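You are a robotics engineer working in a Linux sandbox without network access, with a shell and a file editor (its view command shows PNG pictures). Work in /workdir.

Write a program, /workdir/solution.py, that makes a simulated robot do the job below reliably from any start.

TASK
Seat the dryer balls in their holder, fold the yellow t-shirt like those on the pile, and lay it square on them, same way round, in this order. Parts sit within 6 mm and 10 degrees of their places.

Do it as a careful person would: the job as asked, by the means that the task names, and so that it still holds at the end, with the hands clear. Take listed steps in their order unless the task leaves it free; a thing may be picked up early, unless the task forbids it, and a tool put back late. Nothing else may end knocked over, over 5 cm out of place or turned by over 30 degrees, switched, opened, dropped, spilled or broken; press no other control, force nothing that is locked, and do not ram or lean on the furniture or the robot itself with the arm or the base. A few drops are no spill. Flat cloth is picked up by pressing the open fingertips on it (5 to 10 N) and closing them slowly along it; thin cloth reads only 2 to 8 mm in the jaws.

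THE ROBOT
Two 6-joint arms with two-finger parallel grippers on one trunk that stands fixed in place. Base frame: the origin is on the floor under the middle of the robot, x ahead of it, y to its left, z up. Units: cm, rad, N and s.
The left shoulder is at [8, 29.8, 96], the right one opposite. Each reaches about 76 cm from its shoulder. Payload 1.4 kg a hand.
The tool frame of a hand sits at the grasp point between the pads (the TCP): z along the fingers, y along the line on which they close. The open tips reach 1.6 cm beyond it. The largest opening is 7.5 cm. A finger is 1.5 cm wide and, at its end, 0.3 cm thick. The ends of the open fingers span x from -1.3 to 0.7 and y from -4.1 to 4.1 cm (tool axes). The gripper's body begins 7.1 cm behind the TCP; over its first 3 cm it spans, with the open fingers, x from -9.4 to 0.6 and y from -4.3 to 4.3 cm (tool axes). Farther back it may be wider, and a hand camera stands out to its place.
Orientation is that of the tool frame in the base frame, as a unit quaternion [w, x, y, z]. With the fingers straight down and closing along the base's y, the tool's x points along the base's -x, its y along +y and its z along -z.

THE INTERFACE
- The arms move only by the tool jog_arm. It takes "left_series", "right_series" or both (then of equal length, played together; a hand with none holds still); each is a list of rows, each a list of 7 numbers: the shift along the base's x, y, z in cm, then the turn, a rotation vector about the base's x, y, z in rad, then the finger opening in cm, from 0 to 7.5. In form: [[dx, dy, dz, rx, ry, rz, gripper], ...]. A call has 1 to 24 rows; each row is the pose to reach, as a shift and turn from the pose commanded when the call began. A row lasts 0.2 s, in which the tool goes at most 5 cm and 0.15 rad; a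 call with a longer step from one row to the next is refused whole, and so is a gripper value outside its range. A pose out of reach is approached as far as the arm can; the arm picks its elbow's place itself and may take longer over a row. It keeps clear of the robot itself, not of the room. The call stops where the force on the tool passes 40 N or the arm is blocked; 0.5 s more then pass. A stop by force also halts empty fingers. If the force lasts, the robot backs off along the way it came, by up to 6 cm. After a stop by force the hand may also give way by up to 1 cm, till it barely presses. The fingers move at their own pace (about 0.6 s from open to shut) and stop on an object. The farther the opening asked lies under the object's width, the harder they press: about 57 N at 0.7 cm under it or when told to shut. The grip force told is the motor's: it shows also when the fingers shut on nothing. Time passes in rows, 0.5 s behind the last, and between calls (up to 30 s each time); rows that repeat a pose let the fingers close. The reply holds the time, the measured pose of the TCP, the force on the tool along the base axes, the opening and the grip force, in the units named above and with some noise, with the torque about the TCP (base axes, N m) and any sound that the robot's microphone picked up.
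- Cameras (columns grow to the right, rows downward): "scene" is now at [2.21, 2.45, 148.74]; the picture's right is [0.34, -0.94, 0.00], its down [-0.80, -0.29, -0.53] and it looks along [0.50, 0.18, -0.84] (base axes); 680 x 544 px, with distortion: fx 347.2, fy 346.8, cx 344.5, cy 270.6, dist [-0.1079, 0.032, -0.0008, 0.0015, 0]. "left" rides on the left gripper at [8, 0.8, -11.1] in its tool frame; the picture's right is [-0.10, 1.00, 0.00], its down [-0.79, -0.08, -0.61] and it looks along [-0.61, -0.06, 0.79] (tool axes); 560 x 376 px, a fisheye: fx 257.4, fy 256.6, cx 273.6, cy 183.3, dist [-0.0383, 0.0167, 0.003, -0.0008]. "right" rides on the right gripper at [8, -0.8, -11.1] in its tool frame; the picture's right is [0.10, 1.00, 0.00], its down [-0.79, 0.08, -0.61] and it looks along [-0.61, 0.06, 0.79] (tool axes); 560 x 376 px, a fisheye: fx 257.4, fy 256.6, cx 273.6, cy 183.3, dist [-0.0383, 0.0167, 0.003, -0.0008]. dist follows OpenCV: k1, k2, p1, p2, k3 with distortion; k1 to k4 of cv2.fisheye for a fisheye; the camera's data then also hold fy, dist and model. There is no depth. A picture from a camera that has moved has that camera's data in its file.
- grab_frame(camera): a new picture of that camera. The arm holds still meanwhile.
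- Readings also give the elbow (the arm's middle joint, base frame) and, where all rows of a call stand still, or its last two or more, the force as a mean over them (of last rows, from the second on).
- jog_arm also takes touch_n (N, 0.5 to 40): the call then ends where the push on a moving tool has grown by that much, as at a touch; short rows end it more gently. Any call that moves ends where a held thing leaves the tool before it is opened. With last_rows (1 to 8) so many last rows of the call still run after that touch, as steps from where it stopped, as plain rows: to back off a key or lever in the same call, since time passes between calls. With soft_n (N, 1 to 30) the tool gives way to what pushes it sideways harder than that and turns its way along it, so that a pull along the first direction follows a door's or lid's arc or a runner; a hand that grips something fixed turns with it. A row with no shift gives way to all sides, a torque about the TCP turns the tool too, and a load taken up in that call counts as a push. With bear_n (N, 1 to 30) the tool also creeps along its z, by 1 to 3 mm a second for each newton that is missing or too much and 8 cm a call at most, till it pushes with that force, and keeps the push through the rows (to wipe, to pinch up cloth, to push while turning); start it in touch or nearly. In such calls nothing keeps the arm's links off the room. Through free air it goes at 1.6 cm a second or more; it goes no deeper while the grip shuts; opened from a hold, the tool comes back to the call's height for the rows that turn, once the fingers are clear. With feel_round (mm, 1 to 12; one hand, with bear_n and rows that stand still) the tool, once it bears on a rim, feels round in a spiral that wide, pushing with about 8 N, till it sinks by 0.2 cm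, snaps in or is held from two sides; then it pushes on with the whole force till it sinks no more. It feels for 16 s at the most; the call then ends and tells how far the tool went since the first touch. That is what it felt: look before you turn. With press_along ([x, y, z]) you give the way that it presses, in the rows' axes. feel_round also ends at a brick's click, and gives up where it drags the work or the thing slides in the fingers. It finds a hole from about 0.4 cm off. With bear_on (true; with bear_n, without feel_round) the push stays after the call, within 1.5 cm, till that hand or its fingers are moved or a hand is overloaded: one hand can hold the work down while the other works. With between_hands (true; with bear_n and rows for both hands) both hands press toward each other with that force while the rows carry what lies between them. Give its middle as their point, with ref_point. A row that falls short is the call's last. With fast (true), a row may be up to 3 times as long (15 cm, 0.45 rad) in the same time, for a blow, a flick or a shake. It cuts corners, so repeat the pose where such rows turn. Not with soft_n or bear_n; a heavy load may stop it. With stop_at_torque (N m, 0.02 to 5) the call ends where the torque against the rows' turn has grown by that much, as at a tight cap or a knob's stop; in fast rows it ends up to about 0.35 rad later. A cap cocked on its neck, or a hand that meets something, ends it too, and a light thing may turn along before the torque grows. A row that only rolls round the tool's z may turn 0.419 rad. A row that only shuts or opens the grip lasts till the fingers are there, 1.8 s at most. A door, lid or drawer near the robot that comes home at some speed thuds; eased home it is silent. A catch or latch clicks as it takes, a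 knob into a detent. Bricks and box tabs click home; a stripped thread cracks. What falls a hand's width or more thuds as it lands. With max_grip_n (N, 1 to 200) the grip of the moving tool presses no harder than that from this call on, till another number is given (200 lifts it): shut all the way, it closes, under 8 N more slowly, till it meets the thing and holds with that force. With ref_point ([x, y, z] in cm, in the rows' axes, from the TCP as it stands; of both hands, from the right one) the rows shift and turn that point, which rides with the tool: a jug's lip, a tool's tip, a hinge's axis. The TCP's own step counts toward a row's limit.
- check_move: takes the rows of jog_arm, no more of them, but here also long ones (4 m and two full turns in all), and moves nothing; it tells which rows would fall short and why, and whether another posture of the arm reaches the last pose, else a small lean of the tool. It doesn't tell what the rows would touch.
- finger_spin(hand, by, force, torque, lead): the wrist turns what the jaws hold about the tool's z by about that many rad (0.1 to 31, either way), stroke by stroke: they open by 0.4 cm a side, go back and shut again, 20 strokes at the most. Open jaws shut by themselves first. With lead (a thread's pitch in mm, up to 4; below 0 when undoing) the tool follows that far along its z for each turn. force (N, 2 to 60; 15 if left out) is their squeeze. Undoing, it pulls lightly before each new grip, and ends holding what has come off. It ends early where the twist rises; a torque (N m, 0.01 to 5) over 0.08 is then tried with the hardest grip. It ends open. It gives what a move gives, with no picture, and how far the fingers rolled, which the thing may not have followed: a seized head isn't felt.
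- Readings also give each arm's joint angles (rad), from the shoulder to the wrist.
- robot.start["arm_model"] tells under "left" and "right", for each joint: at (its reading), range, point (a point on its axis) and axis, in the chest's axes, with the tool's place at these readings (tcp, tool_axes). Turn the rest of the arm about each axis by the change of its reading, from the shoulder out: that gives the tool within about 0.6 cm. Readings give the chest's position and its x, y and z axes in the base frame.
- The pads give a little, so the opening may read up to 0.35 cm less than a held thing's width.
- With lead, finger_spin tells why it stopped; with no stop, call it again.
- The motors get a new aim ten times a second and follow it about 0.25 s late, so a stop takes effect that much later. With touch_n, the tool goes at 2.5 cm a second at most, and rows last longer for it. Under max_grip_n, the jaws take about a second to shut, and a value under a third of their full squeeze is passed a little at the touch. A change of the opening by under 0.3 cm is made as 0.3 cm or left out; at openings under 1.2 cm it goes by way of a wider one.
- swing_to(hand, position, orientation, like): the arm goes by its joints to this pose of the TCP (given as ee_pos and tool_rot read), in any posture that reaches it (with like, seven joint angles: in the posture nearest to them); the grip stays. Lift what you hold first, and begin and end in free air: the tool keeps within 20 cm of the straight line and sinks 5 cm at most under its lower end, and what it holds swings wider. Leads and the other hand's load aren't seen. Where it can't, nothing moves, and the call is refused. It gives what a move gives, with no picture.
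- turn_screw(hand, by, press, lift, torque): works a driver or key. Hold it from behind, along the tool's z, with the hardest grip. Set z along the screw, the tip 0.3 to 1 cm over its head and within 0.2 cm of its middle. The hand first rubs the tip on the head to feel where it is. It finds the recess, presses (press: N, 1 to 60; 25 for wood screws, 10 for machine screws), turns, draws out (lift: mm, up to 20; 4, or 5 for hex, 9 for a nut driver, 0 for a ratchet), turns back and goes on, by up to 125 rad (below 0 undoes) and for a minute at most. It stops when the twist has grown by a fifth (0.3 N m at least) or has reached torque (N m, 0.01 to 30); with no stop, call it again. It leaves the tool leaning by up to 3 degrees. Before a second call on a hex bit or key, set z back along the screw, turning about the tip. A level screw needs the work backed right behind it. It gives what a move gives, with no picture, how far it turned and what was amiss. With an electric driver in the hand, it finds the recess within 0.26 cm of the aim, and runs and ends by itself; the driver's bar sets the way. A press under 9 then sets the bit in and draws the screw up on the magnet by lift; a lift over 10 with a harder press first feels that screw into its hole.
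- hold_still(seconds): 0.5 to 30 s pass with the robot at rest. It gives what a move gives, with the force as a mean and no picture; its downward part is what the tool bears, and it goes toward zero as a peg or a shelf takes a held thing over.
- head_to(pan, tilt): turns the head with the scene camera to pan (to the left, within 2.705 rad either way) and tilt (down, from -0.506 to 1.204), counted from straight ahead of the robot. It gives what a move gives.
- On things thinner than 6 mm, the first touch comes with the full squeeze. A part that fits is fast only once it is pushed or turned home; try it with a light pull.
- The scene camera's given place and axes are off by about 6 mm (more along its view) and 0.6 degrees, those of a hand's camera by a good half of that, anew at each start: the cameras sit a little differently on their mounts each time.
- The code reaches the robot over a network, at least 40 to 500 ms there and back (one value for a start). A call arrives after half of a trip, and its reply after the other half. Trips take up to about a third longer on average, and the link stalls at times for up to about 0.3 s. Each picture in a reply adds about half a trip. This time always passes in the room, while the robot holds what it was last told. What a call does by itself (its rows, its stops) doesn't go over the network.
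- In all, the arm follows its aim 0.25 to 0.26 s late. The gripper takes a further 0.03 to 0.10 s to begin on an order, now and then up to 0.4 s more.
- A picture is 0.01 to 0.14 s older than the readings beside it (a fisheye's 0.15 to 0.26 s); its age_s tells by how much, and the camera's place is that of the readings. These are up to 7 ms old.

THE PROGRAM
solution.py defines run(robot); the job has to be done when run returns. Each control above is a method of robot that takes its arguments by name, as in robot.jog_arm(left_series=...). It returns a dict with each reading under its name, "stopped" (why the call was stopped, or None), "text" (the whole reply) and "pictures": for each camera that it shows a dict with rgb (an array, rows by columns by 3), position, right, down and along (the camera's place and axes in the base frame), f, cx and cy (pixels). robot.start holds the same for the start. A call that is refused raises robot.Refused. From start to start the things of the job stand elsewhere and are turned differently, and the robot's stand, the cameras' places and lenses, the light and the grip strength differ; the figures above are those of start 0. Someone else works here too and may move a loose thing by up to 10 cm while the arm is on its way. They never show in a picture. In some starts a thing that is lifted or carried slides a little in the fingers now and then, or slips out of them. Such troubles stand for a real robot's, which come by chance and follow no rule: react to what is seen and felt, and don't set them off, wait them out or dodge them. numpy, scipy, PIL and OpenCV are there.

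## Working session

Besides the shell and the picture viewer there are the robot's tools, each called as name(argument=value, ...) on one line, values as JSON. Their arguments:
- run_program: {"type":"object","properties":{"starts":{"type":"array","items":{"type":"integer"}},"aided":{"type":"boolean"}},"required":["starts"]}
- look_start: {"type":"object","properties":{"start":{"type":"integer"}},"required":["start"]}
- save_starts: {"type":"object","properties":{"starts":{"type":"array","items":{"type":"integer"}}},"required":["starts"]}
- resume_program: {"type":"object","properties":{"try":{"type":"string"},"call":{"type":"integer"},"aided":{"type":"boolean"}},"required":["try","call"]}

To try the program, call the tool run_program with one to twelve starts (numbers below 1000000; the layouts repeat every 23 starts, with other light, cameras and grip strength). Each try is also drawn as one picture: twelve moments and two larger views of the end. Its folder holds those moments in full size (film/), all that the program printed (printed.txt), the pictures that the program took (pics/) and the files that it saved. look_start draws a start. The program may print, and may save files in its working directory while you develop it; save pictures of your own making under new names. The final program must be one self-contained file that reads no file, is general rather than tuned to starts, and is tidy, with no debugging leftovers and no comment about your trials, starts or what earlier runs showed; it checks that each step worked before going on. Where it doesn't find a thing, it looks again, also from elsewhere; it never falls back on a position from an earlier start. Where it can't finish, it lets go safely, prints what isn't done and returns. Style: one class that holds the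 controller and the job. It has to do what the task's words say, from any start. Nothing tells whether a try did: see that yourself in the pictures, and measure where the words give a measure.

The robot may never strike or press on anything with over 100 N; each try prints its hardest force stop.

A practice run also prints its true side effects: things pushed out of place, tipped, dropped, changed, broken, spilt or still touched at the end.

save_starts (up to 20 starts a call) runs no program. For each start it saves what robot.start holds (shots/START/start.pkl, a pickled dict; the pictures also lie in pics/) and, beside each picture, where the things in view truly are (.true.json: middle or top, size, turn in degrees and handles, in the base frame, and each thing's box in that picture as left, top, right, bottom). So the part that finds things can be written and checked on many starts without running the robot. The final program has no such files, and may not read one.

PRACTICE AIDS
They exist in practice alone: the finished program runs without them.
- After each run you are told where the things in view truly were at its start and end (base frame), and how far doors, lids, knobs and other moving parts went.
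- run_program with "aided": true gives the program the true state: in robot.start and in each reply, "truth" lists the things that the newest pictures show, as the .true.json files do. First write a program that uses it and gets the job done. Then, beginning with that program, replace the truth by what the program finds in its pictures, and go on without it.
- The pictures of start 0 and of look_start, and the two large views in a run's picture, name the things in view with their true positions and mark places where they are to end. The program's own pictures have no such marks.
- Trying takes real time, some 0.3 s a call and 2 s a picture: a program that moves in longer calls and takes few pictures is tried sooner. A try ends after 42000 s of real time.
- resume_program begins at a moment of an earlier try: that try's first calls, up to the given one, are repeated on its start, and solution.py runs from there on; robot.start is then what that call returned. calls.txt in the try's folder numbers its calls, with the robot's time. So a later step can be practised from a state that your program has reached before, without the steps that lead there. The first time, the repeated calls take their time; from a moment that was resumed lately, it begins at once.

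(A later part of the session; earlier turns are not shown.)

```bash
cd /workdir; cat src/a_head.py src/b_move.py
```

```text
"""Seat the dryer balls, fold the yellow t-shirt and lay it on the pile.

Lengths are in cm and angles in degrees. Things are located with the scene camera; just before a
hand takes or sets down something, its own camera tells how far its readings are off at that place.
A hand's position is that of the middle of its fingertips.
"""
import itertools
from types import SimpleNamespace
import os, time, builtins  #DBG

import cv2
import numpy as np
from scipy import ndimage
from scipy.spatial.transform import Rotation as Rot

HANDS = ('left', 'right')
SIDE = {'left': 1, 'right': -1}
OTHER = {'left': 'right', 'right': 'left'}
UP = np.array([0., 0., 1.])
TIP = np.array([-0.3, 0., 1.6])  # middle of the fingertips, tool axes
DOWN = Rot.from_matrix(np.diag([-1., 1., -1.]))
# Outer corners of the gripper's body and of its camera, from the fingertips.
BULK = np.array([[10, 0, -11.5], [-9.1, 4.3, -8.7], [-9.1, -4.3, -8.7], [0.9, 4.3, -8.7], [0.9, -4.3, -8.7]])
# Spheres round a hand that must keep off the trunk's upper corner and the upper arm.
HAND_SPHERES = np.array([[-2.8, 0, -3], [8.5, 0, -13.4], [-4.4, 0, -8.1]])
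HAND_RADII, TRUNK_CORNER, UPPER_ARM = (7.9, 4.2, 9.5), (14.3, 41, 84.3), (10.3, 30)
# Radii round the points that posture gives along an arm, which must keep off the other arm's.
ARM_RADII = np.array([4, 4, 4, 5.1, 6.8, 3.5, 2, 5.5, 3.9])
JOINT_RANGES = np.array([[-2.58, 3.01], [-1.53, 2.05], [0.035, 3.05],
                         [-1.535, 1.535], [0.035, 3.10], [-2.059, 2.059]])
HEAD_TILT = 0.95
# How far below a touch to aim for a press of some 6 N, by the distance from the shoulder.
PRESS_DEPTH = ((32, 46, 58, 63), (0.9, 1.3, 2.1, 2.6))

TABLE, TABLE_DEPTH = 74.0, 52.0
BALL_RADIUS, BALL_Z, SEATED_Z = 2.42, TABLE + 2.35, TABLE + 2.9
HOLDER_HALF, HOLDER_TOP = (10.0, 3.6), TABLE + 2.1
CUPS, CUP_RADIUS = np.array([[-6.4, 0], [0, 0], [6.4, 0]]), 2.55
BALL_GRIP, BALL_TO_TIP = 4.0, np.array([0, 0, 0.9])
PILE_TOP = TABLE + 4.1
# Half the outline of a folded shirt, from the collar round to the fold.
FOLDED_OUTLINE = [(8.9, 0), (9.3, 4.4), (8.3, 6), (7.2, 8), (5.8, 8.7), (2, 8.6), (-3, 8.2),
                  (-7.8, 8.2), (-8.8, 6.8), (-9.4, 3), (-9.6, 0)]
# A spread shirt's outline without the sleeve: along the hem and one side, and from shoulder to neck.
BODY_OUTLINE = [(0, -7), (0, 13.5), (20, 14)], [(32.5, 13), (37.3, 5), (36.3, 2), (36.3, -2), (37.3, -5)]
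SHIRT_WIDTH, SHIRT_LENGTH, SHIRT_AREA = 28.0, 37.5, 1095.0
FOLD_LINE = 8.2  # from the shirt's middle to a side's fold
OVERLAP = 2.0  # of the collar beyond the hem in a folded shirt
np.set_printoptions(precision=1, suppress=True, linewidth=170)  #DBG
_log = open('log.txt', 'a') if '_start' in os.getcwd() else None  #DBG
def note(*a): builtins.print(*[round(float(x), 2) if isinstance(x, (float, np.floating)) else x for x in a], file=_log, flush=True)  #DBG


def vec(*values):
    return np.array(values, float)


def at(point, z):
    return vec(point[0], point[1], z)


def level(points, z):
    """Points of the plane, raised to the height z."""
    return np.concatenate([points, np.broadcast_to(z, points.shape[:-1])[..., None]], -1)


def norm(v):
    return np.linalg.norm(v, axis=-1)


def unit(v):
    return v / np.maximum(norm(v), 1e-9)[..., None]


def perp(u):
    return vec(-u[1], u[0])


def heading(u):
    return np.degrees(np.arctan2(u[1], u[0]))


def toward(angle):
    return vec(np.cos(np.radians(angle)), np.sin(np.radians(angle)))


def wrap(angle):
    return (angle + 180) % 360 - 180


def grid(half, step):
    """Offsets that fill a square, one a row."""
    line = np.arange(-half, half + step / 2, step)
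    return np.stack(np.meshgrid(line, line), -1).reshape(-1, 2)


def placed(points, centre, yaw):
    """Points given along and across a thing, in the base frame."""
    u = toward(yaw)
    return centre + np.asarray(points, float) @ np.array([u, perp(u)])


def along_line(corners):
    """Points about 1 cm apart along a line of corners, and the direction of the line at each."""
    points, directions = [], []
    for a, b in zip(np.array(corners, float), np.array(corners[1:], float)):
        count = int(np.ceil(norm(b - a)))
        points += [a + (b - a) * (k + 0.5) / count for k in range(count)]
        directions += [unit(b - a)] * count
    return np.array(points), np.array(directions)


def arc(start, end, height, angles):
    """Places between start and end, with their heights, on a bow that is flatter than a circle."""
    middle, radius = (start + end) / 2, (start - end) / 2
    return [(middle + radius * toward(t)[0], 0.8 + height * abs(radius) * toward(t)[1]) for t in angles]


def about_z(angle):
    return Rot.from_euler('z', angle, degrees=True)


def leaning(tilt, direction):
    """The turn that swings a hanging tool's tips out in the given direction."""
    return Rot.from_rotvec(at(-perp(toward(direction)), 0) * np.radians(tilt))


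def orient(yaw, tilt=0.0):
    """Fingers down, closing across the direction yaw and tilted out along it."""
    return leaning(tilt, yaw) * about_z(yaw) * DOWN


def tilt_of(rot):
    return np.degrees(np.arccos(np.clip(-rot.apply(UP)[2], -1, 1)))


def shoulder(hand):
    return vec(6, 30 * SIDE[hand], 96)


def azimuth(hand, point):
    return heading(point[:2] - shoulder(hand)[:2])


def distance(hand, points):
    return norm(points[..., :2] - shoulder(hand)[:2])


def posture(hand, tip, rot):
    """The arm's margin to its limits (below zero: out of reach) and points along its body."""
    upper, fore = 26.4, 25.224
    axes, side, origin = rot.as_matrix(), SIDE[hand], shoulder(hand)
    wrist = tip - axes @ (TIP + vec(4.4, 0, 16.63)) - origin
    out = unit(at(wrist, 0))
    across, z = at(perp(out), 0), axes[:, 2]
    pitch = np.arctan2(-z[2], z @ out)
    pitch += 2 * np.pi * (pitch < -2.0)
    radius, height = wrist @ out - 2 - 7.4 * np.cos(pitch), wrist[2] + 7.4 * np.sin(pitch)
    span = np.hypot(radius, height)
    if span > upper + fore - 0.05:
        return -1, None
    bend = np.arccos(np.clip((span ** 2 - upper ** 2 - fore ** 2) / (2 * upper * fore), -1, 1))
    lift = np.arctan2(radius, height) - np.arctan2(fore * np.sin(bend), upper + fore * np.cos(bend))
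    zero = np.cross(across, UP * np.sin(pitch) - out * np.cos(pitch))
    joints = vec(-side * np.arctan2(out[1], out[0]), lift, bend + 0.2402,
                 pitch - lift - bend - 0.2402 + np.pi / 2,
                 np.pi / 2 + side * np.arcsin(np.clip(z @ across, -1, 1)),
                 -side * np.arctan2(np.cross(zero, -axes[:, 0]) @ z, -zero @ axes[:, 0]))
    margin = min(np.min(joints - JOINT_RANGES[:, 0]), np.min(JOINT_RANGES[:, 1] - joints),
                 (upper + fore - span) / 25)
    elbow = origin + out * (2 + upper * np.sin(lift)) + UP * upper * np.cos(lift)
    forearm = origin + out * (2 + radius) + UP * height - elbow
    body = [elbow + forearm * k for k in (0.25, 0.5, 0.75, 1)] + [origin + wrist]
    body += [tip + axes @ k for k in ([-4, 0, -12], [8, 0, -12], [-4, 0, -17], [0, 0, -3])]
    return margin, np.array(body)


def trunk_gap(tip, rot):
    """How far a hand stays from the robot's trunk and upper arms."""
    centres = abs(tip + rot.apply(HAND_SPHERES))
    gaps = np.minimum(norm(np.maximum(centres - TRUNK_CORNER, 0)), norm(centres[:, :2] - UPPER_ARM))
    return np.min(gaps - HAND_RADII)


def within_reach(hand, tip, rot):
    """The orientation, tilted away from the shoulder as little as reach needs; else None."""
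    best, found = 0.03, None
    for tilt in range(0, 110, 3):
        tilted = leaning(tilt, azimuth(hand, tip)) * rot
        margin = posture(hand, tip, tilted)[0]
        if margin > 0.1:
            return tilted
        if margin > best + 0.004:
            best, found = margin, tilted
    return found


def project(picture, points):
    """Pixel positions of points in the base frame."""
    rays = np.asarray(points, float) - picture['position']
    x, y, z = (rays @ picture[axis] for axis in ('right', 'down', 'along'))
    k = picture['dist']
    if picture['model'] == 'fisheye':
        radius = np.maximum(np.hypot(x, y), 1e-9)
        angle = np.arctan2(radius, z)
        scale = angle * np.polyval([k[3], k[2], k[1], k[0], 1], angle ** 2) / radius
        u, v = x * scale, y * scale
    else:
        x, y = x / np.maximum(z, 1e-3), y / np.maximum(z, 1e-3)
        r2 = x * x + y * y
        scale = np.polyval([k[4], k[1], k[0], 1], r2)
        u = x * scale + 2 * k[2] * x * y + k[3] * (r2 + 2 * x * x)
        v = y * scale + k[2] * (r2 + 2 * y * y) + 2 * k[3] * x * y
    return np.stack([u * picture['f'] + picture['cx'], v * picture['fy'] + picture['cy']], -1)


def sample(picture, layer, points):
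    """What a layer of the picture holds where the points appear; NaN outside the picture."""
    pixels = project(picture, points)
    flat = pixels.reshape(-1, 2).astype(np.float32)
    padded = np.resize(flat, (len(flat) // 1000 + 1, 1000, 2))
    values = cv2.remap(picture[layer], padded, None, cv2.INTER_LINEAR, borderValue=(np.nan,) * 4)
    depth = picture[layer].shape[2:]
    return values.reshape(-1, *depth)[:len(flat)].reshape(*pixels.shape[:-1], *depth)


def develop(picture, hidden=None):
    """Adds colour layers, taken relative to the table's grey so that the light drops out."""
    log = np.log(cv2.GaussianBlur(picture['rgb'].astype(np.float32), (0, 0), 0.6) + 6)
    colour = np.dstack([log[..., 0] - log[..., 1], log[..., 1] - log[..., 2], log[..., 1]])
    grey = (abs(colour[..., 0] - 0.05) < 0.2) & (abs(colour[..., 1] - 0.1) < 0.25)
    if grey.any():
        grey &= colour[..., 2] >= np.percentile(colour[..., 2][grey], 60)
        colour -= np.median(colour[grey], 0)
    red, yellow, _ = np.moveaxis(colour, -1, 0)
    layers = {
        'colour': colour,
        'yellow': (yellow > 0.4) & (red < 0.65 * yellow) & (red > -0.1),
        'wood': np.clip((red - 0.06) / 0.16, 0, 1) * (yellow < 1.5 * red) * (yellow > 0.35 * red),
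        'red': np.clip((red - 0.15) / 0.4, 0, 1) * (yellow < 0.4 * red)}
    for name, layer in layers.items():
        layers[name] = layer.astype(np.float32)
        if hidden is not None:
            layers[name][hidden] = np.nan
    return {**picture, **layers}


def from_above(picture, layer, low, high, z, step):
    """A layer redrawn as seen from above on the level z, and the place of each of its cells."""
    xy = np.stack(np.meshgrid(np.arange(low[0], high[0], step), np.arange(low[1], high[1], step),
                              indexing='ij'), -1)
    return sample(picture, layer, level(xy, z)), xy

class LaundryJob:
    """The robot's controller and the job it does."""

    def __init__(self, robot):
        self.robot, self.now = robot, robot.start
        self.aim = {hand: (self.tip(hand), self.rot(hand), min(self.opening(hand), 7.5)) for hand in HANDS}
        self.sag = {hand: np.zeros(3) for hand in HANDS}  # reading less command
        self.shift = {}  # for each hand: reading less place in the scene picture
        self.wide = set()  # hands that rest far out to the side
        self.obstacles = np.empty((0, 3))
        self.scene = self.edge = self.holder = self.pile = self.shirt = self.lane = self.hem = self.front = None
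        self.t0 = time.time()  #DBG

    # ------------------------------------------------------------------ moving

    def rot(self, hand):
        return Rot.from_quat(np.roll(self.now[hand + '_tool_rot'], -1))

    def tip(self, hand):
        return self.now[hand + '_ee_pos'] + self.rot(hand).apply(TIP)

    def opening(self, hand):
        return self.now[hand + '_opening']

    def shift_of(self, hand):
        """The hand's known offset from the scene picture, or else the other hand's."""
        return self.shift.get(hand, next(iter(self.shift.values()), np.zeros(2)))

    def learn_shift(self, hand, seen):
        self.shift[hand] = 0.4 * self.shift.get(hand, seen) + 0.6 * seen

    def series(self, poses):
        """The rows of jog_arm for each hand's poses."""
        rows = {hand + '_series': [] for hand in poses}
        for hand, path in poses.items():
            origin, turn = self.aim[hand][0] - self.aim[hand][1].apply(TIP), np.zeros(3)
            for tip, rot, grip in path:
                short = (rot * self.aim[hand][1].inv()).as_rotvec()
                turn = min(short, short - 2 * np.pi * unit(short), key=lambda way: norm(way - turn))
                rows[hand + '_series'].append(np.r_[tip - rot.apply(TIP) - origin, turn, grip].tolist())
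        return rows

    def steps(self, paths, speed):
        """The way points, cut into steps that fit a row and keep the hands in time."""
        poses = {hand: [self.aim[hand]] for hand in paths}
        for stage in zip(*paths.values()):
            legs, count = {}, 1
            for hand, (tip, rot, grip, *pace) in zip(paths, stage):
                start = poses[hand][-1]
                way = np.zeros(3) if tip is None else tip - self.sag[hand] - start[0]
                turn = np.zeros(3) if rot is None else (rot * start[1].inv()).as_rotvec()
                legs[hand] = start, way, turn, start[2] if grip is None else grip
                count = max(count, int(np.ceil(max(norm(way) / min(speed, *pace, 4.7), norm(turn) / 0.14))))
            for hand, (start, way, turn, grip) in legs.items():
                poses[hand] += [(start[0] + way * k, Rot.from_rotvec(turn * k) * start[1], grip)
                                for k in np.arange(1, count + 1) / count]
        return {hand: path[1:] for hand, path in poses.items()}

    def move(self, paths, speed=4.7, free=True):
        """Takes the hands through their way points (tip, rot, opening[, speed]); None keeps a value.

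        free tells that the hands end in the air. Returns False if they ran into something.
        """
        poses = self.steps(paths, speed)
        while any(poses.values()):
            part = {hand: path[:24] for hand, path in poses.items()}
            self.now = self.robot.jog_arm(**self.series(part))
            done, stopped = len(part[next(iter(part))]), self.now['stopped']
            if stopped:
                done = 1 + np.argmin(sum(norm([pose[0] for pose in path] - self.tip(hand))
                                         for hand, path in part.items()))
            self.aim.update({hand: path[done - 1] for hand, path in part.items()})
            poses = {hand: path[done:] for hand, path in poses.items()}
            if stopped or any('reach' in key for key in self.now):
                note('  STOPPED', self.now['t'], stopped, [(k, v) for k, v in self.now.items() if 'reach' in k], [self.tip(h) for h in paths])  #DBG
                for hand in paths:
                    self.aim[hand] = (self.tip(hand) - self.sag[hand], self.rot(hand), self.aim[hand][2])
                if stopped and 'left the' not in stopped:
                    return False
                poses = self.steps({hand: [(tip + self.sag[hand], rot, grip) for tip, rot, grip in path]
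                                    for hand, path in poses.items()}, 4.7)
        for hand in paths if free else ():
            tip, rot, grip = self.aim[hand]
            self.sag[hand] = self.tip(hand) - tip
            if (self.rot(hand) * rot.inv()).magnitude() > 0.1:
                note('  ROT OFF', hand, (self.rot(hand) * rot.inv()).magnitude())  #DBG
                self.aim[hand] = (tip, self.rot(hand), grip)
        return True

    @staticmethod
    def pose(hand, tip, rot, opening=None, *speed):
        """A way point that is tilted further where reach needs it, and clear of the trunk."""
        tilted = within_reach(hand, tip, rot) if posture(hand, tip, rot)[0] < 0.03 else None
        rot = rot if tilted is None else tilted
        return (tip + vec(max(0, 1.3 - trunk_gap(tip, rot)), 0, 0), rot, opening, *speed)

    def travel(self, hand, tip, rot, opening=None, start=None):
        """Way points round the shoulder to a pose in the air, which keep the wrist off its stop."""
        first, last = (vec(azimuth(hand, point), distance(hand, point), point[2],
                           *(about_z(-azimuth(hand, point)) * turned * DOWN.inv()).as_rotvec())
                       for point, turned, *_ in (start or self.aim[hand], (tip, rot)))
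        points = []
        for angle, radius, z, *turn in first + np.outer([1 / 3, 2 / 3], last - first):
            between = at(shoulder(hand)[:2] + max(radius, 24) * toward(angle), max(z, min(max(first[2], last[2]), 90)))
            points.append(self.pose(hand, between, about_z(angle) * Rot.from_rotvec(turn) * DOWN))
        return points + [self.pose(hand, tip, rot, opening)]

    def park(self, *hands):
        """Lifts the hands and takes them out of the scene camera's way."""
        paths = {}
        for hand in hands:
            rest = vec(12, 48 * SIDE[hand], 100) if hand in self.wide else vec(19, 42 * SIDE[hand], 100)
            if norm(self.tip(hand) - rest) > 3:
                lifted = self.pose(hand, at(self.tip(hand), max(self.tip(hand)[2], 86)), self.aim[hand][1])
                paths[hand] = [lifted] + self.travel(hand, rest, orient(azimuth(hand, rest), 9), start=lifted)
        if paths:
            self.move(paths)

    def headroom(self, tip, rot):
        """How far the gripper's body and camera stay above the table and what stands on it."""
        corners = tip + rot.apply(BULK)
        near = norm(corners[:, None, :2] - self.obstacles[:, :2]) < 3
        return np.min(corners[:, 2] - np.max(near * self.obstacles[:, 2], axis=1, initial=TABLE))

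    def clear_pose(self, hand, tip, rot, *speed):
        """A way point that is in reach, raised where the gripper's bulk needs it."""
        rise = max(0, 1.2 - self.headroom(*self.pose(hand, tip, rot)[:2]))
        return self.pose(hand, tip + rise * UP, rot, None, *speed)

    def stances(self, hand, tips, yaw, turns, span):
        """Ways to hold a hand along the tips, each as cost, orientations and points on the arm.

        tips[1] is where it takes hold; turns tells how the held thing has turned at each tip.
        """
        found = []
        for swing, tilt in itertools.product(range(-span, span + 1, 15), (0, 10, 20, 28, 36, 43)):
            first = orient(yaw + swing, tilt)
            if posture(hand, tips[1], first)[0] < 0.04 or trunk_gap(tips[1], first) < 1:
                continue
            rots = [first if k == 1 else within_reach(hand, tip, turn * first)
                    for k, (tip, turn) in enumerate(zip(tips, turns))]
            if all(rot is not None for rot in rots):
                margins, bodies = zip(*(posture(hand, *pose) for pose in zip(tips, rots)))
                low = np.maximum(0, 1.2 - vec(*map(self.headroom, tips, rots)))
                cost = abs(swing) + 0.04 * tilt ** 2 + 300 * max(0, 0.1 - min(margins)) + 40 * low[1] + 12 * low.max()
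                found.append((cost, rots, np.array(bodies)))
        return found

    def choose_stance(self, tips, yaws, turns, span):
        """The best orientations along each hand's tips that are in reach and keep the arms apart."""
        ranked = []
        for choice in itertools.product(*(self.stances(h, tips[h], yaws[h], turns, span) for h in tips)):
            apart = norm(choice[0][2][:, :, None] - choice[-1][2][:, None]) - ARM_RADII[:, None] - ARM_RADII
            gap = apart.min() if len(choice) == 2 else 99
            ranked.append((sum(stance[0] for stance in choice) + 15 * max(0, 2 - gap), gap, choice))
        narrowest = -1
        for cost, gap, choice in sorted(ranked, key=lambda entry: entry[0]):
            if gap < narrowest:
                continue
            rots = {hand: stance[1] for hand, stance in zip(tips, choice)}
            ways = {h: self.travel(h, tips[h][0], rots[h][0])
                    + [self.pose(h, *pose) for pose in zip(tips[h][1:], rots[h][1:])] for h in tips}
            rows = self.series({h: [(*pose[:2], 4) for pose in way] for h, way in ways.items()})
            verdict = self.robot.check_move(**rows)['text']
            if 'short' not in verdict:
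                note('  stance', [(round(heading(-r[1].apply([1, 0, 0]))), round(tilt_of(r[1])), round(tilt_of(r[-2]))) for r in rots.values()], 'gap', gap, 'cost', cost)  #DBG
                return rots
            note('   refused, gap', gap, 'cost', cost, verdict[:300])  #DBG
            narrowest = gap + 0.5 if len(choice) == 2 else 0
        note('  NO STANCE', [t[1] for t in tips.values()])  #DBG
        return None

    # ------------------------------------------------------------------ handling cloth

    def plan(self, routes, yaws, turns, span):
        """Each hand's tips and orientations along its route, with a pose in the air at either end."""
        tips = {hand: np.array([route[0] + 8 * UP, *route, route[-1] + 7 * UP]) + at(self.shift_of(hand), 0)
                for hand, route in routes.items()}
        turns = turns or [Rot.identity()] * len(routes[next(iter(routes))])
        return tips, self.choose_stance(tips, yaws, [turns[0], *turns, turns[-1]], span)

    def touch_down(self, hands, tips, rots, width):
        """Takes the open hands to their first spots and down, until each lags behind: it touches."""
        tilts = {hand: tilt_of(rots[hand][1]) for hand in hands}
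        self.move({hand: self.travel(hand, tips[hand][0], rots[hand][0], width)
                   + [(tips[hand][1] + (3 + 0.03 * tilts[hand]) * UP, rots[hand][1], width, 3.5)]
                   for hand in hands})
        targets = {hand: tips[hand][1] + (0.03 * tilts[hand] - 0.6) * UP for hand in hands}
        self.move({hand: [(target + 1.4 * UP, None, None, 1.5), (target, None, None, 0.7)]
                   for hand, target in targets.items()}, free=False)
        for _ in range(4):
            hovering = [hand for hand in targets if self.tip(hand)[2] - targets[hand][2] < 0.5]
            if not hovering:
                break
            targets.update({hand: targets[hand] - 0.8 * UP for hand in hovering})
            self.move({hand: [(targets[hand], None, None, 0.7)] for hand in hovering}, free=False)
        return targets

    def slide(self, spots, yaws, way):
        """Presses the open fingertips on the cloth at the spots and slides it that way over the table."""
        tips, rots = self.plan({hand: [at(spot, TABLE), at(spot + way, TABLE)] for hand, spot in spots.items()},
                               yaws, None, 30)
        note('SLIDE', spots, way)  #DBG
        if rots is None:
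            return
        self.touch_down(spots, tips, rots, 6.5)
        paths = {}
        for hand in spots:
            depths = np.interp(distance(hand, tips[hand][1:3]), *PRESS_DEPTH)
            start, end = level(tips[hand][1:3, :2], self.tip(hand)[2] - 0.8 * depths)
            paths[hand] = [(start, None, None, 0.7), (end, rots[hand][2], None, 1.2),
                           (at(end, self.tip(hand)[2] + 2), None, None, 1.5), (tips[hand][3], rots[hand][3], None)]
        self.move(paths)
        self.park(*spots)

    def pinch(self, spots, tips, rots, width, firmer=0.0):
        """Presses the open fingertips on the cloth at the spots and closes them along it.

        Returns by how much each hand had to be moved from its planned tip to get there.
        """
        targets = self.touch_down(spots, tips, rots, width)
        paths, offsets = {}, {}
        for hand, spot in spots.items():
            seen, tilt = self.seen_shift(hand), tilt_of(rots[hand][1])
            if seen is not None and tilt < 15:
                self.learn_shift(hand, seen)
            lowest_corner = 0.6 * min(1, tilt / 20) * unit(rots[hand][1].apply(UP)[:2])
            goal = lowest_corner + spot[:2] + (self.shift_of(hand) if seen is None else seen)
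            offsets[hand] = at(goal - tips[hand][1][:2], 0)
            skid = 0.015 * tilt * toward(azimuth(hand, goal))
            touch = at(targets[hand][:2] + goal - skid - self.tip(hand)[:2], self.tip(hand)[2])
            note('  touch', hand, self.tip(hand), 'target', targets[hand], 'goal', goal, self.now[hand + '_contact_force'])  #DBG
            pressed = touch - (np.interp(distance(hand, goal), *PRESS_DEPTH) + firmer) * UP
            paths[hand] = [(at(targets[hand], touch[2] + 1.2), None, None), (touch + 1.2 * UP, None, None, 1),
                           (touch + 0.4 * UP, None, None), (pressed + 0.3 * UP, None, None, 0.8)]
            closing = [gap for gap in width - 0.8 * np.arange(1, 4) if gap > 1.2] + [0, 0, 0]
            paths[hand] += [(pressed - 0.2 * (k % 2) * UP, None, gap) for k, gap in enumerate(closing)]
        self.move(paths, free=False)
        for hand in spots: note('  closed', hand, self.now['t'], self.tip(hand), self.now[hand + '_contact_force'], self.opening(hand))  #DBG
        return offsets

    def holds_cloth(self, hands):
        return min(map(self.opening, hands)) > 0.08

    def grasp(self, routes, yaws, turns=None, width=3.5, span=30):
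        """Pinches the cloth at the start of each hand's route.

        Returns each hand's poses along the rest of its route, or None if the cloth was not caught.
        """
        tips, rots = self.plan(routes, yaws, turns, span)
        if rots is None:
            return None
        spots = {hand: route[0][:2] for hand, route in routes.items()}
        offsets = self.pinch(spots, tips, rots, width)
        missed = {hand: self.inside(spot, self.depth_in_shirt(spot[None])[0] + 0.6)
                  for hand, spot in spots.items() if not self.holds_cloth([hand])}
        if missed:
            self.move({hand: [(self.tip(hand) + 3 * UP, None, None, 1.5)] for hand in missed})
            offsets.update(self.pinch(missed, tips, rots, width, 0.5))
        if not self.holds_cloth(routes):
            self.release(routes)
            return None
        return {hand: list(zip(tips[hand][2:-1] + offsets[hand], rots[hand][2:-1])) for hand in routes}

    def draw(self, poses, first, last, speed, offset=(0, 0)):
        """Takes the cloth through a slice of the poses, moved by the offset; tells if it is still held."""
        paths = {hand: [self.clear_pose(hand, tip + at(offset, 0), rot) for tip, rot in path[first:last]]
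                 for hand, path in poses.items()}
        for path in paths.values() if last is None else ():
            path[-1] += (0.7 * speed,)
        held = self.move(paths, speed, free=False) and self.holds_cloth(poses)
        note('  drawn', held, self.now['t'], [(self.tip(h), self.opening(h), self.now[h + '_contact_force']) for h in poses])  #DBG
        return held

    def release(self, hands, away=(0, 0), apart=0.0):
        """Lets go of the cloth and parks the hands, which first move that way and apart as they rise."""
        paths = {}
        for hand in hands:
            tip, rot = self.aim[hand][0] + self.sag[hand], self.aim[hand][1]
            tip[2] = max(tip[2], self.tip(hand)[2] - 0.2)
            aside = vec(away[0], away[1] + SIDE[hand] * apart, 0)
            paths[hand] = [(tip + 0.2 * k * UP, None, 3.0) for k in (1, 2, 3)]
            paths[hand] += [self.clear_pose(hand, tip + rise * UP + aside, rot, pace)
                            for rise, pace in ((2, 2), (7, 3.5))]
        self.move(paths)
        self.park(*hands)
```

```bash
cd /workdir; cat src/c_see.py
```

```text
    # ------------------------------------------------------------------ seeing

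    def look(self):
        """A new picture from the scene camera."""
        reply = self.robot.grab_frame(camera='scene')
        self.scene = develop(reply['pictures']['scene'])
        self.things = reply.get('truth') or []  #DBG
        if time.time() - self.t0 > 9000: raise RuntimeError('time')  #DBG

    def look_from(self, hand):
        """A new picture from a hand's camera, with the gripper and the lens's rim blanked out."""
        picture = self.robot.grab_frame(camera=hand)['pictures'][hand]
        rot, half = self.rot(hand), self.opening(hand) / 2
        tcp = self.tip(hand) - rot.apply(TIP)
        hidden = cv2.dilate((picture['rgb'].max(2) < 8).astype(np.uint8), np.ones((9, 9)))
        hidden[250:] = 1
        for side in (1, -1):
            finger = [(x, side * (half + y), 2.0) for x in (-1, 0.6) for y in (-0.45, 0.7)]
            finger += [(x, side * (half + y), -5) for x in (-3, 0.8) for y in (-0.4, 3.4)]
            corners = project(picture, tcp + rot.apply(finger)).astype(np.int32)
            cv2.fillConvexPoly(hidden, cv2.convexHull(corners), 1)
        return develop(picture, hidden > 0)

    def search(self, finder, what):
        """What finder makes of the scene; where it finds nothing, the head turns and looks again."""
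        found = finder()
        for pan in (0.0, -0.45, 0.45):
            if found is not None:
                break
            self.park(*HANDS)
            self.now = self.robot.head_to(pan=pan, tilt=HEAD_TILT)
            self.look()
            found = finder()
            self.now = self.robot.head_to(pan=0.0, tilt=HEAD_TILT)
        if found is None:
            raise RuntimeError(f'I cannot find {what}')
        return found

    def search_beside(self, hand, finder, what):
        """Searches for a thing that the hand may hide. It moves aside only then: a wall may be near."""
        found = finder()
        if hand not in self.wide and (found is None or SIDE[hand] * found.centre[1] > 38):
            self.wide.add(hand)
            self.park(hand)
            self.look()
            found = None
        return found or self.search(finder, what)

    def find_table(self):
        """The x of the table's front edge."""
        colour, xy = from_above(self.scene, 'colour', (12, -25), (55, 25), TABLE, 0.2)
        light = np.median(np.nan_to_num(colour[..., 2], nan=-2), axis=1)
        rise = (light[6:] - light[:-6]) * (light[6:] > -0.3)
        return xy[rise.argmax() + 3, 0, 0] if rise.max() > 0.3 else None

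    def patches(self, layer, z, gap):
        """The patches of one colour on the table, each as its points, the largest first."""
        values, xy = from_above(self.scene, layer, (self.edge - 1, -95),
                                (self.edge + TABLE_DEPTH, 85), z, 0.25)
        mask = ndimage.binary_opening(values > 0.5)
        labels, count = ndimage.label(ndimage.binary_dilation(mask, iterations=gap))
        return sorted((xy[mask & (labels == k + 1)] for k in range(count)), key=len, reverse=True)

    @staticmethod
    def fit_pose(score, centre, yaw, span, turn):
        """The centre and yaw near the given ones that score best, found from coarse to fine."""
        for half, step, swing in ((span, 0.4, turn), (0.4, 0.1, turn / 5)):
            centres = centre + grid(half, step)
            yaws = yaw + np.linspace(-swing, swing, 9)
            scores = np.array([score(centres, y) for y in yaws])
            i, j = np.unravel_index(scores.argmax(), scores.shape)
            centre, yaw = centres[j], yaws[i]
        return SimpleNamespace(centre=centre, yaw=yaw, score=scores.max())

    @staticmethod
    def contrast(picture, layer, centres, yaw, points, normals, z, width=0.3):
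        """For each centre, how much more of the layer lies inside each edge point than outside."""
        sides = []
        for offset in (-width, width):
            xy = centres[:, None] + placed(points + offset * normals, 0, yaw)
            sides.append(sample(picture, layer, level(xy, z)))
        return sides[0] - sides[1]

    def fit_holder(self, picture, centre, yaw, span, turn):
        """The holder's pose, by its outline and the rims of its empty cups."""
        long, wide = HOLDER_HALF
        edge = [((a, s * wide), (0, s)) for s in (1, -1) for a in np.linspace(-9.3, 9.3, 14)]
        edge += [((s * long, b), (s, 0)) for s in (1, -1) for b in np.linspace(-3, 3, 8)]
        points, normals = np.array(edge, float).transpose(1, 0, 2)
        sight = picture['position'][:2] - placed(points, centre, yaw)
        z = np.where((placed(normals, 0, yaw) * sight).sum(1) > 0, TABLE, HOLDER_TOP)
        spokes = np.array([toward(a) for a in range(0, 360, 24)] * 3)
        rims = spokes * CUP_RADIUS + np.repeat(CUPS, 15, axis=0)

        def score(centres, angle):
            outline = self.contrast(picture, 'wood', centres, angle, points, normals, z)
            cups = self.contrast(picture, 'colour', centres, angle, rims, spokes, HOLDER_TOP)
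            shade = np.clip(-cups[..., 2], -0.1, 0.4) * (abs(cups[..., 0]) < 0.12)
            return (np.nansum(outline, 1) + np.nansum(shade, 1)) / len(points)

        return self.fit_pose(score, centre, yaw, span, turn)

    def find_holder(self):
        fits = []
        for points in self.patches('wood', HOLDER_TOP, 5):
            if 40 < len(points) / 16 < 260:
                axis = np.linalg.eigh(np.cov(points.T))[1][:, 1]
                fits.append(self.fit_holder(self.scene, points.mean(0), heading(axis), 3.2, 10))
        best = max(fits, key=lambda fit: fit.score, default=None)
        if best is None or best.score < 0.3:
            return None
        best.cups = placed(CUPS, best.centre, best.yaw)
        wood = sample(self.scene, 'wood', level(best.cups[:, None] + grid(1, 0.5), SEATED_Z))
        best.empty = [k for k in range(len(CUPS)) if wood[k].mean() > 0.5]
        return best

    def holder_in_view(self, picture):
        """The holder as the left hand's camera sees it, or None if it is not where it stood."""
        centre = self.holder.centre + self.shift_of('left')
        best = max((self.fit_holder(picture, start, self.holder.yaw, 3.2, 8)
                    for start in placed(CUPS, centre, self.holder.yaw)),
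                   key=lambda fit: fit.score - 0.03 * norm(fit.centre - centre))
        note('  holder seen', best.centre - centre, best.yaw - self.holder.yaw, best.score)  #DBG
        return best if best.score > 0.2 and norm(best.centre - centre) < 3.2 else None

    def find_pile(self):
        """The pose of the pile's top shirt; its yaw points to the collar."""
        patches = self.patches('red', PILE_TOP - 1.1, 3)
        if not patches or len(patches[0]) / 16 < 200:
            return None
        points, directions = along_line(FOLDED_OUTLINE + [(a, -b) for a, b in FOLDED_OUTLINE[-2::-1]])
        normals = directions[:, ::-1] * (1, -1)
        spokes = np.array([toward(a) for a in range(120, 241, 15)])

        def score(centres, angle):
            outline = self.contrast(self.scene, 'red', centres, angle, points, normals, PILE_TOP - 1.1, 0.4)
            neck = self.contrast(self.scene, 'colour', centres, angle, vec(8, 0) + 4.2 * spokes, spokes,
                                 PILE_TOP - 1.1, 0.7)
            shade = np.clip(-neck[..., 0] - neck[..., 2], -0.12, 0.12)
            return np.nansum(outline, 1) / len(points) + 1.5 * np.nansum(shade, 1) / len(spokes)

        best = max((self.fit_pose(score, patches[0].mean(0), yaw, 1.6, 15) for yaw in range(0, 360, 30)),
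                   key=lambda fit: fit.score)
        best.yaw = wrap(best.yaw)
        return best if best.score > 0.5 else None

    @staticmethod
    def roundness(picture, centres, band=0.14, full=0.3):
        """For each centre, how well a grey ball there explains the picture (0 to 1)."""
        sight = unit(centres - picture['position'])
        first = unit(np.cross(sight, [0, 1, 0]))
        angles = np.linspace(0, 2 * np.pi, 20, endpoint=False)[:, None]
        ring = first[:, None] * np.cos(angles) + np.cross(sight, first)[:, None] * np.sin(angles)
        core, inner, outer = (sample(picture, 'colour', centres[:, None] + ring * k * BALL_RADIUS)
                              for k in (0.55, 1 - band, 1 + band))
        step = np.minimum(norm(outer - inner) / full, 1) - 0.3 * np.minimum(norm(inner - core) / 0.6, 1)
        grey = (norm(inner[..., :2]) < 0.17) & (core[..., 2] > -1.6) & (inner[..., 2] < 0)
        return np.where(np.isnan(step), 0.25, step * grey).mean(1)

    def find_loose_balls(self):
        """The middles of the balls that lie on the table, at most one for each empty cup."""
        colour, xy = from_above(self.scene, 'colour', (self.edge, -85),
                                (self.edge + TABLE_DEPTH, 85), BALL_Z, 0.4)
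        shade = colour[..., 2]
        spots = xy[(norm(colour[..., :2]) < 0.15) & (shade < -0.15) & (shade > -1.2)]
        spots = spots[norm(spots[:, None] - self.holder.cups).min(1) > 3]
        scores = self.roundness(self.scene, level(spots, BALL_Z))
        balls = []
        self.ball_scores = []  #DBG
        while len(balls) < len(self.holder.empty) and scores.max(initial=0) > (0.76 if balls else 0.55):
            near = level(spots[scores.argmax()] + grid(0.4, 0.1), BALL_Z)
            fine = self.roundness(self.scene, near)
            weight = np.maximum(fine - fine.max() + 0.05, 0)
            balls.append(weight @ near / weight.sum())
            self.ball_scores.append(round(float(scores.max()), 2))  #DBG
            scores[norm(spots - balls[-1][:2]) < 4] = 0
        self.ball_rest = scores.max(initial=0)  #DBG
        return balls or None

    def ball_in_view(self, picture, place):
        """The middle of a ball near the place, by its direction and apparent size; or None."""
        spots = place + level(grid(3.6, 0.3), 0)
        scores = self.roundness(picture, spots)
        if scores.max() < 0.5:
            note('  no ball', scores.max())  #DBG
            return None
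        rays = spots[scores.argmax()] + level(grid(0.6, 0.1), 0) - picture['position']
        centres = (picture['position'] + rays * np.linspace(0.9, 1.1, 17)[:, None, None]).reshape(-1, 3)
        best = centres[self.roundness(picture, centres, 0.04, 0.6).argmax()]
        note('  ball seen', spots[scores.argmax()] - place, scores.max(), 'fine', best - place)  #DBG
        return best

    def find_shirt(self, z=TABLE + 0.4):
        """The yellow shirt as it appears on the level z: points, outline, area and depth map."""
        step, low = 0.2, vec(self.edge - 8, -90)
        values, xy = from_above(self.scene, 'yellow', low, (self.edge + TABLE_DEPTH + 4, 60), z, step)
        mask = cv2.morphologyEx((values > 0.5).astype(np.uint8), cv2.MORPH_OPEN, np.ones((3, 3)))
        contours = cv2.findContours(mask, cv2.RETR_EXTERNAL, cv2.CHAIN_APPROX_NONE)[0]
        contour = max(contours, key=cv2.contourArea, default=None)
        if contour is None or cv2.contourArea(contour) * step ** 2 < 100:
            return None
        mask = cv2.drawContours(mask * 0, [contour], -1, 1, -1) > 0
        depth = (ndimage.distance_transform_edt(mask) - ndimage.distance_transform_edt(~mask)) * step
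        return SimpleNamespace(points=xy[mask], outline=low + contour[:, 0, ::-1] * step, z=z, low=low,
                               step=step, xy=xy, depth=depth, area=mask.sum() * step ** 2)

    def look_at_shirt(self, z=TABLE + 0.4):
        self.look()
        self.shirt = self.search(lambda: self.find_shirt(z), 'the yellow t-shirt')
        note('LOOK', self.now['t'], round(time.time() - self.t0), 'area', round(self.shirt.area), [(t['centre'], t['own_corners'], t['neck']) for t in self.things if 'yellow' in t['name']])  #DBG

    def depth_in_shirt(self, points):
        """How far inside the shirt's outline the points lie (below zero: outside)."""
        cells = np.moveaxis((points - self.shirt.low) / self.shirt.step, -1, 0)
        return ndimage.map_coordinates(self.shirt.depth, cells, order=1, mode='nearest')

    def seen_shift(self, hand):
        """How far from its place in the scene picture a touching hand's camera sees the shirt's edge."""
        picture, tip, guess = self.look_from(hand), self.tip(hand), self.shift_of(hand)
        yellow, xy = from_above(picture, 'yellow', tip[:2] - 6.5, tip[:2] + 6.5, tip[2], 0.1)
        lit = sample(picture, 'colour', level(xy, tip[2]))[..., 2] > -1.3
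        cloth = ndimage.binary_opening(yellow > 0.5)
        bare = ndimage.binary_opening((yellow < 0.5) & lit, iterations=2)
        edge = xy[cloth & ndimage.binary_dilation(bare, iterations=2) & (norm(xy - tip[:2]) < 6.5)]
        if len(edge) < 40:
            note('  shift', hand, 'no edge')  #DBG
            return None
        offsets = grid(3, 0.1)
        misfit = abs(self.depth_in_shirt(edge[::len(edge) // 60 + 1] - guess - offsets[:, None]) - 0.2)
        cost = np.minimum(misfit, 0.8).mean(1) + 0.025 * (offsets ** 2).sum(1)
        note('  shift', hand, guess, '+', offsets[cost.argmin()], 'n', len(edge), 'cost', cost.min())  #DBG
        return guess + offsets[cost.argmin()] if cost.min() < 0.45 else None

    def shirt_edge(self, frame):
        """Points round the shirt's outline in the frame, and the outward normal at each."""
        outline = ndimage.gaussian_filter1d(self.in_frame(frame, self.shirt.outline), 3, axis=0, mode='wrap')
        along = unit(np.roll(outline, -3, 0) - np.roll(outline, 3, 0))
        normals = along[:, ::-1] * (1, -1)
        return outline[::5], normals[::5] * np.sign((normals * outline).sum())

    def inside(self, point, depth):
        """The nearest point that lies that deep inside the shirt's outline."""
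        deep = self.shirt.xy[self.shirt.depth > min(depth, self.shirt.depth.max() / 2)]
        return deep[norm(deep - point).argmin()]

    @staticmethod
    def outermost(points, direction, band=0.4):
        """The middle of those points that reach farthest in the direction."""
        extent = points @ unit(direction)
        return points[extent > extent.max() - band].mean(0)

    def heap_ends(self):
        """The heap's two protruding ends: a pointed one (sleeve) and a blunt one (collar)."""
        centre = self.shirt.points.mean(0)
        rays = self.shirt.outline - centre
        angles = np.round(heading(rays.T)).astype(int) % 360
        radius = np.zeros(360)
        np.maximum.at(radius, angles, norm(rays))
        radius = ndimage.maximum_filter1d(radius, 3, mode='wrap')
        pointed, blunt = (ndimage.gaussian_filter1d(radius, s, mode='wrap') for s in (3, 7))
        blunt -= 0.5 * ndimage.gaussian_filter1d(radius, 25, mode='wrap')
        collar, gap = max(itertools.product(range(360), range(110, 150)),
                          key=lambda c: blunt[c[0]] + pointed[c[0] - c[1]])
        return [centre + toward(a) * radius[a] for a in (collar - gap, collar)]

    def axis_frame(self):
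        """Axes of a shirt that lies straight: a runs from the middle of the hem to that of the collar."""
        frame = SimpleNamespace(origin=self.shirt.points.mean(0), yaw=180.0)
        for _ in range(2):
            outline = self.in_frame(frame, self.shirt.outline)
            sides = [(outline[side * outline[:, 1] > 2], side) for side in (1, -1)]
            hem = np.mean([self.outermost(half, vec(-1, 0.7 * side), 0.3) for half, side in sides], 0)
            neck = np.mean([self.outermost(half, vec(1, 0.2 * side), 0.3) for half, side in sides], 0)
            frame.origin, frame.yaw = placed(hem, frame.origin, frame.yaw), frame.yaw + heading(neck - hem)
        a, b = self.in_frame(frame, self.shirt.points).T
        frame.origin = placed((self.hem_line(a, b), 0), frame.origin, frame.yaw)
        frame.length = a.max() - 0.2 - self.hem_line(a, b)
        note('  axis', frame.origin, frame.yaw, 'L', frame.length, [(a, round(float(self.side_edge(frame, 'left', a - 1, a + 1)), 1), round(float(self.side_edge(frame, 'right', a - 1, a + 1)), 1)) for a in (2, 8, 14, 20, 26, 31)])  #DBG
        return frame

    @staticmethod
    def hem_line(a, b):
        """Where the middle of the hem lies among points of the shirt."""
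        middle = a[abs(b) < 4]
        return np.percentile(middle, 0.5) - 0.15 if len(middle) else 0.0

    def shirt_frame(self, yaw=180.0):
        """Axes of the shirt: a runs from the middle of the hem to the collar, b across it."""
        points, best = self.shirt.points, None
        for angle in yaw + np.arange(-30, 31.0):
            a, b = points @ toward(angle), points @ perp(toward(angle))
            hem = np.percentile(a, 0.5) - 0.15
            body = b[a < hem + 16]
            low, high = np.percentile(body, [0.7, 99.3]) + vec(-0.15, 0.15)
            fill = len(body) * self.shirt.step ** 2 / (16 * (high - low))
            if best is None or fill > best.fill:
                best = SimpleNamespace(origin=placed((hem, (low + high) / 2), 0, angle), yaw=angle,
                                       width=high - low, length=a.max() - 0.2 - hem, fill=fill)
        note('  frame', best.origin, best.yaw, 'W', best.width, 'L', best.length, 'fill', best.fill)  #DBG
        return best

    @staticmethod
    def in_frame(frame, points):
        return placed(points - frame.origin, 0, -frame.yaw)

    def yellow_in(self, frame):
        """Looks, and returns a and b of all that is yellow, though an arm may cut the shirt in parts."""
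        self.look()
        yellow, xy = from_above(self.scene, 'yellow', frame.origin - (45, 32), frame.origin + (10, 32),
                                TABLE + 0.6, 0.2)
        return self.in_frame(frame, xy[ndimage.binary_opening(yellow > 0.5)]).T

    def body_frame(self, sides):
        """Axes of the spread shirt, fitted to its outline on these sides; misfit tells how well."""
        half = np.concatenate([along_line(line)[0] for line in BODY_OUTLINE]) - (18, 0)
        points = np.concatenate([half * (1, -SIDE[side]) for side in sides])
        guess = self.axis_frame()
        middle = placed((18, 0), guess.origin, guess.yaw)
        points = points[placed(points, middle, guess.yaw)[:, 0] > self.edge + 0.5]

        def fitted(scale):
            def score(centres, yaw):
                depths = self.depth_in_shirt(centres[:, None] + placed(scale * points, 0, yaw))
                return -np.minimum(abs(depths), 1.5).mean(1)

            fit = self.fit_pose(score, middle, guess.yaw, 4, 10)
            return SimpleNamespace(origin=placed((-18 * scale, 0), fit.centre, fit.yaw), yaw=fit.yaw,
                                   misfit=-fit.score, length=SHIRT_LENGTH * scale)

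        frame = min(map(fitted, (0.99, 1.005, 1.02, 1.035)), key=lambda fit: fit.misfit)
        note('  body', frame.origin, frame.yaw, 'misfit', frame.misfit, frame.length)  #DBG
        return frame

    def fit_on_pile(self, shape):
        """Looks, and returns the pose of a folded shirt with that outline on the pile."""
        def score(centres, yaw):
            return np.nanmean(self.contrast(self.scene, 'yellow', centres, yaw, *shape, PILE_TOP + 1.2, 0.7), 1)

        self.look()
        return self.fit_pose(score, self.pile.centre, self.pile.yaw, 6, 24)

    def packet_frame(self, yaw):
        """The smallest rectangle round the folded shirt, its yaw near the given one."""
        outline = self.shirt.outline
        yaw = min(yaw + np.arange(-35, 36.0), key=lambda y: np.ptp(placed(outline, 0, -y), axis=0).prod())
        local = placed(outline, 0, -yaw)
        length, width = np.ptp(local, axis=0)
        centre = placed((local.min(0) + local.max(0)) / 2, 0, yaw)
        note('  packet', centre, yaw, 'L', length, 'W', width, 'fill', self.shirt.area / length / width)  #DBG
        return SimpleNamespace(origin=centre, yaw=yaw, length=length, width=width)
```

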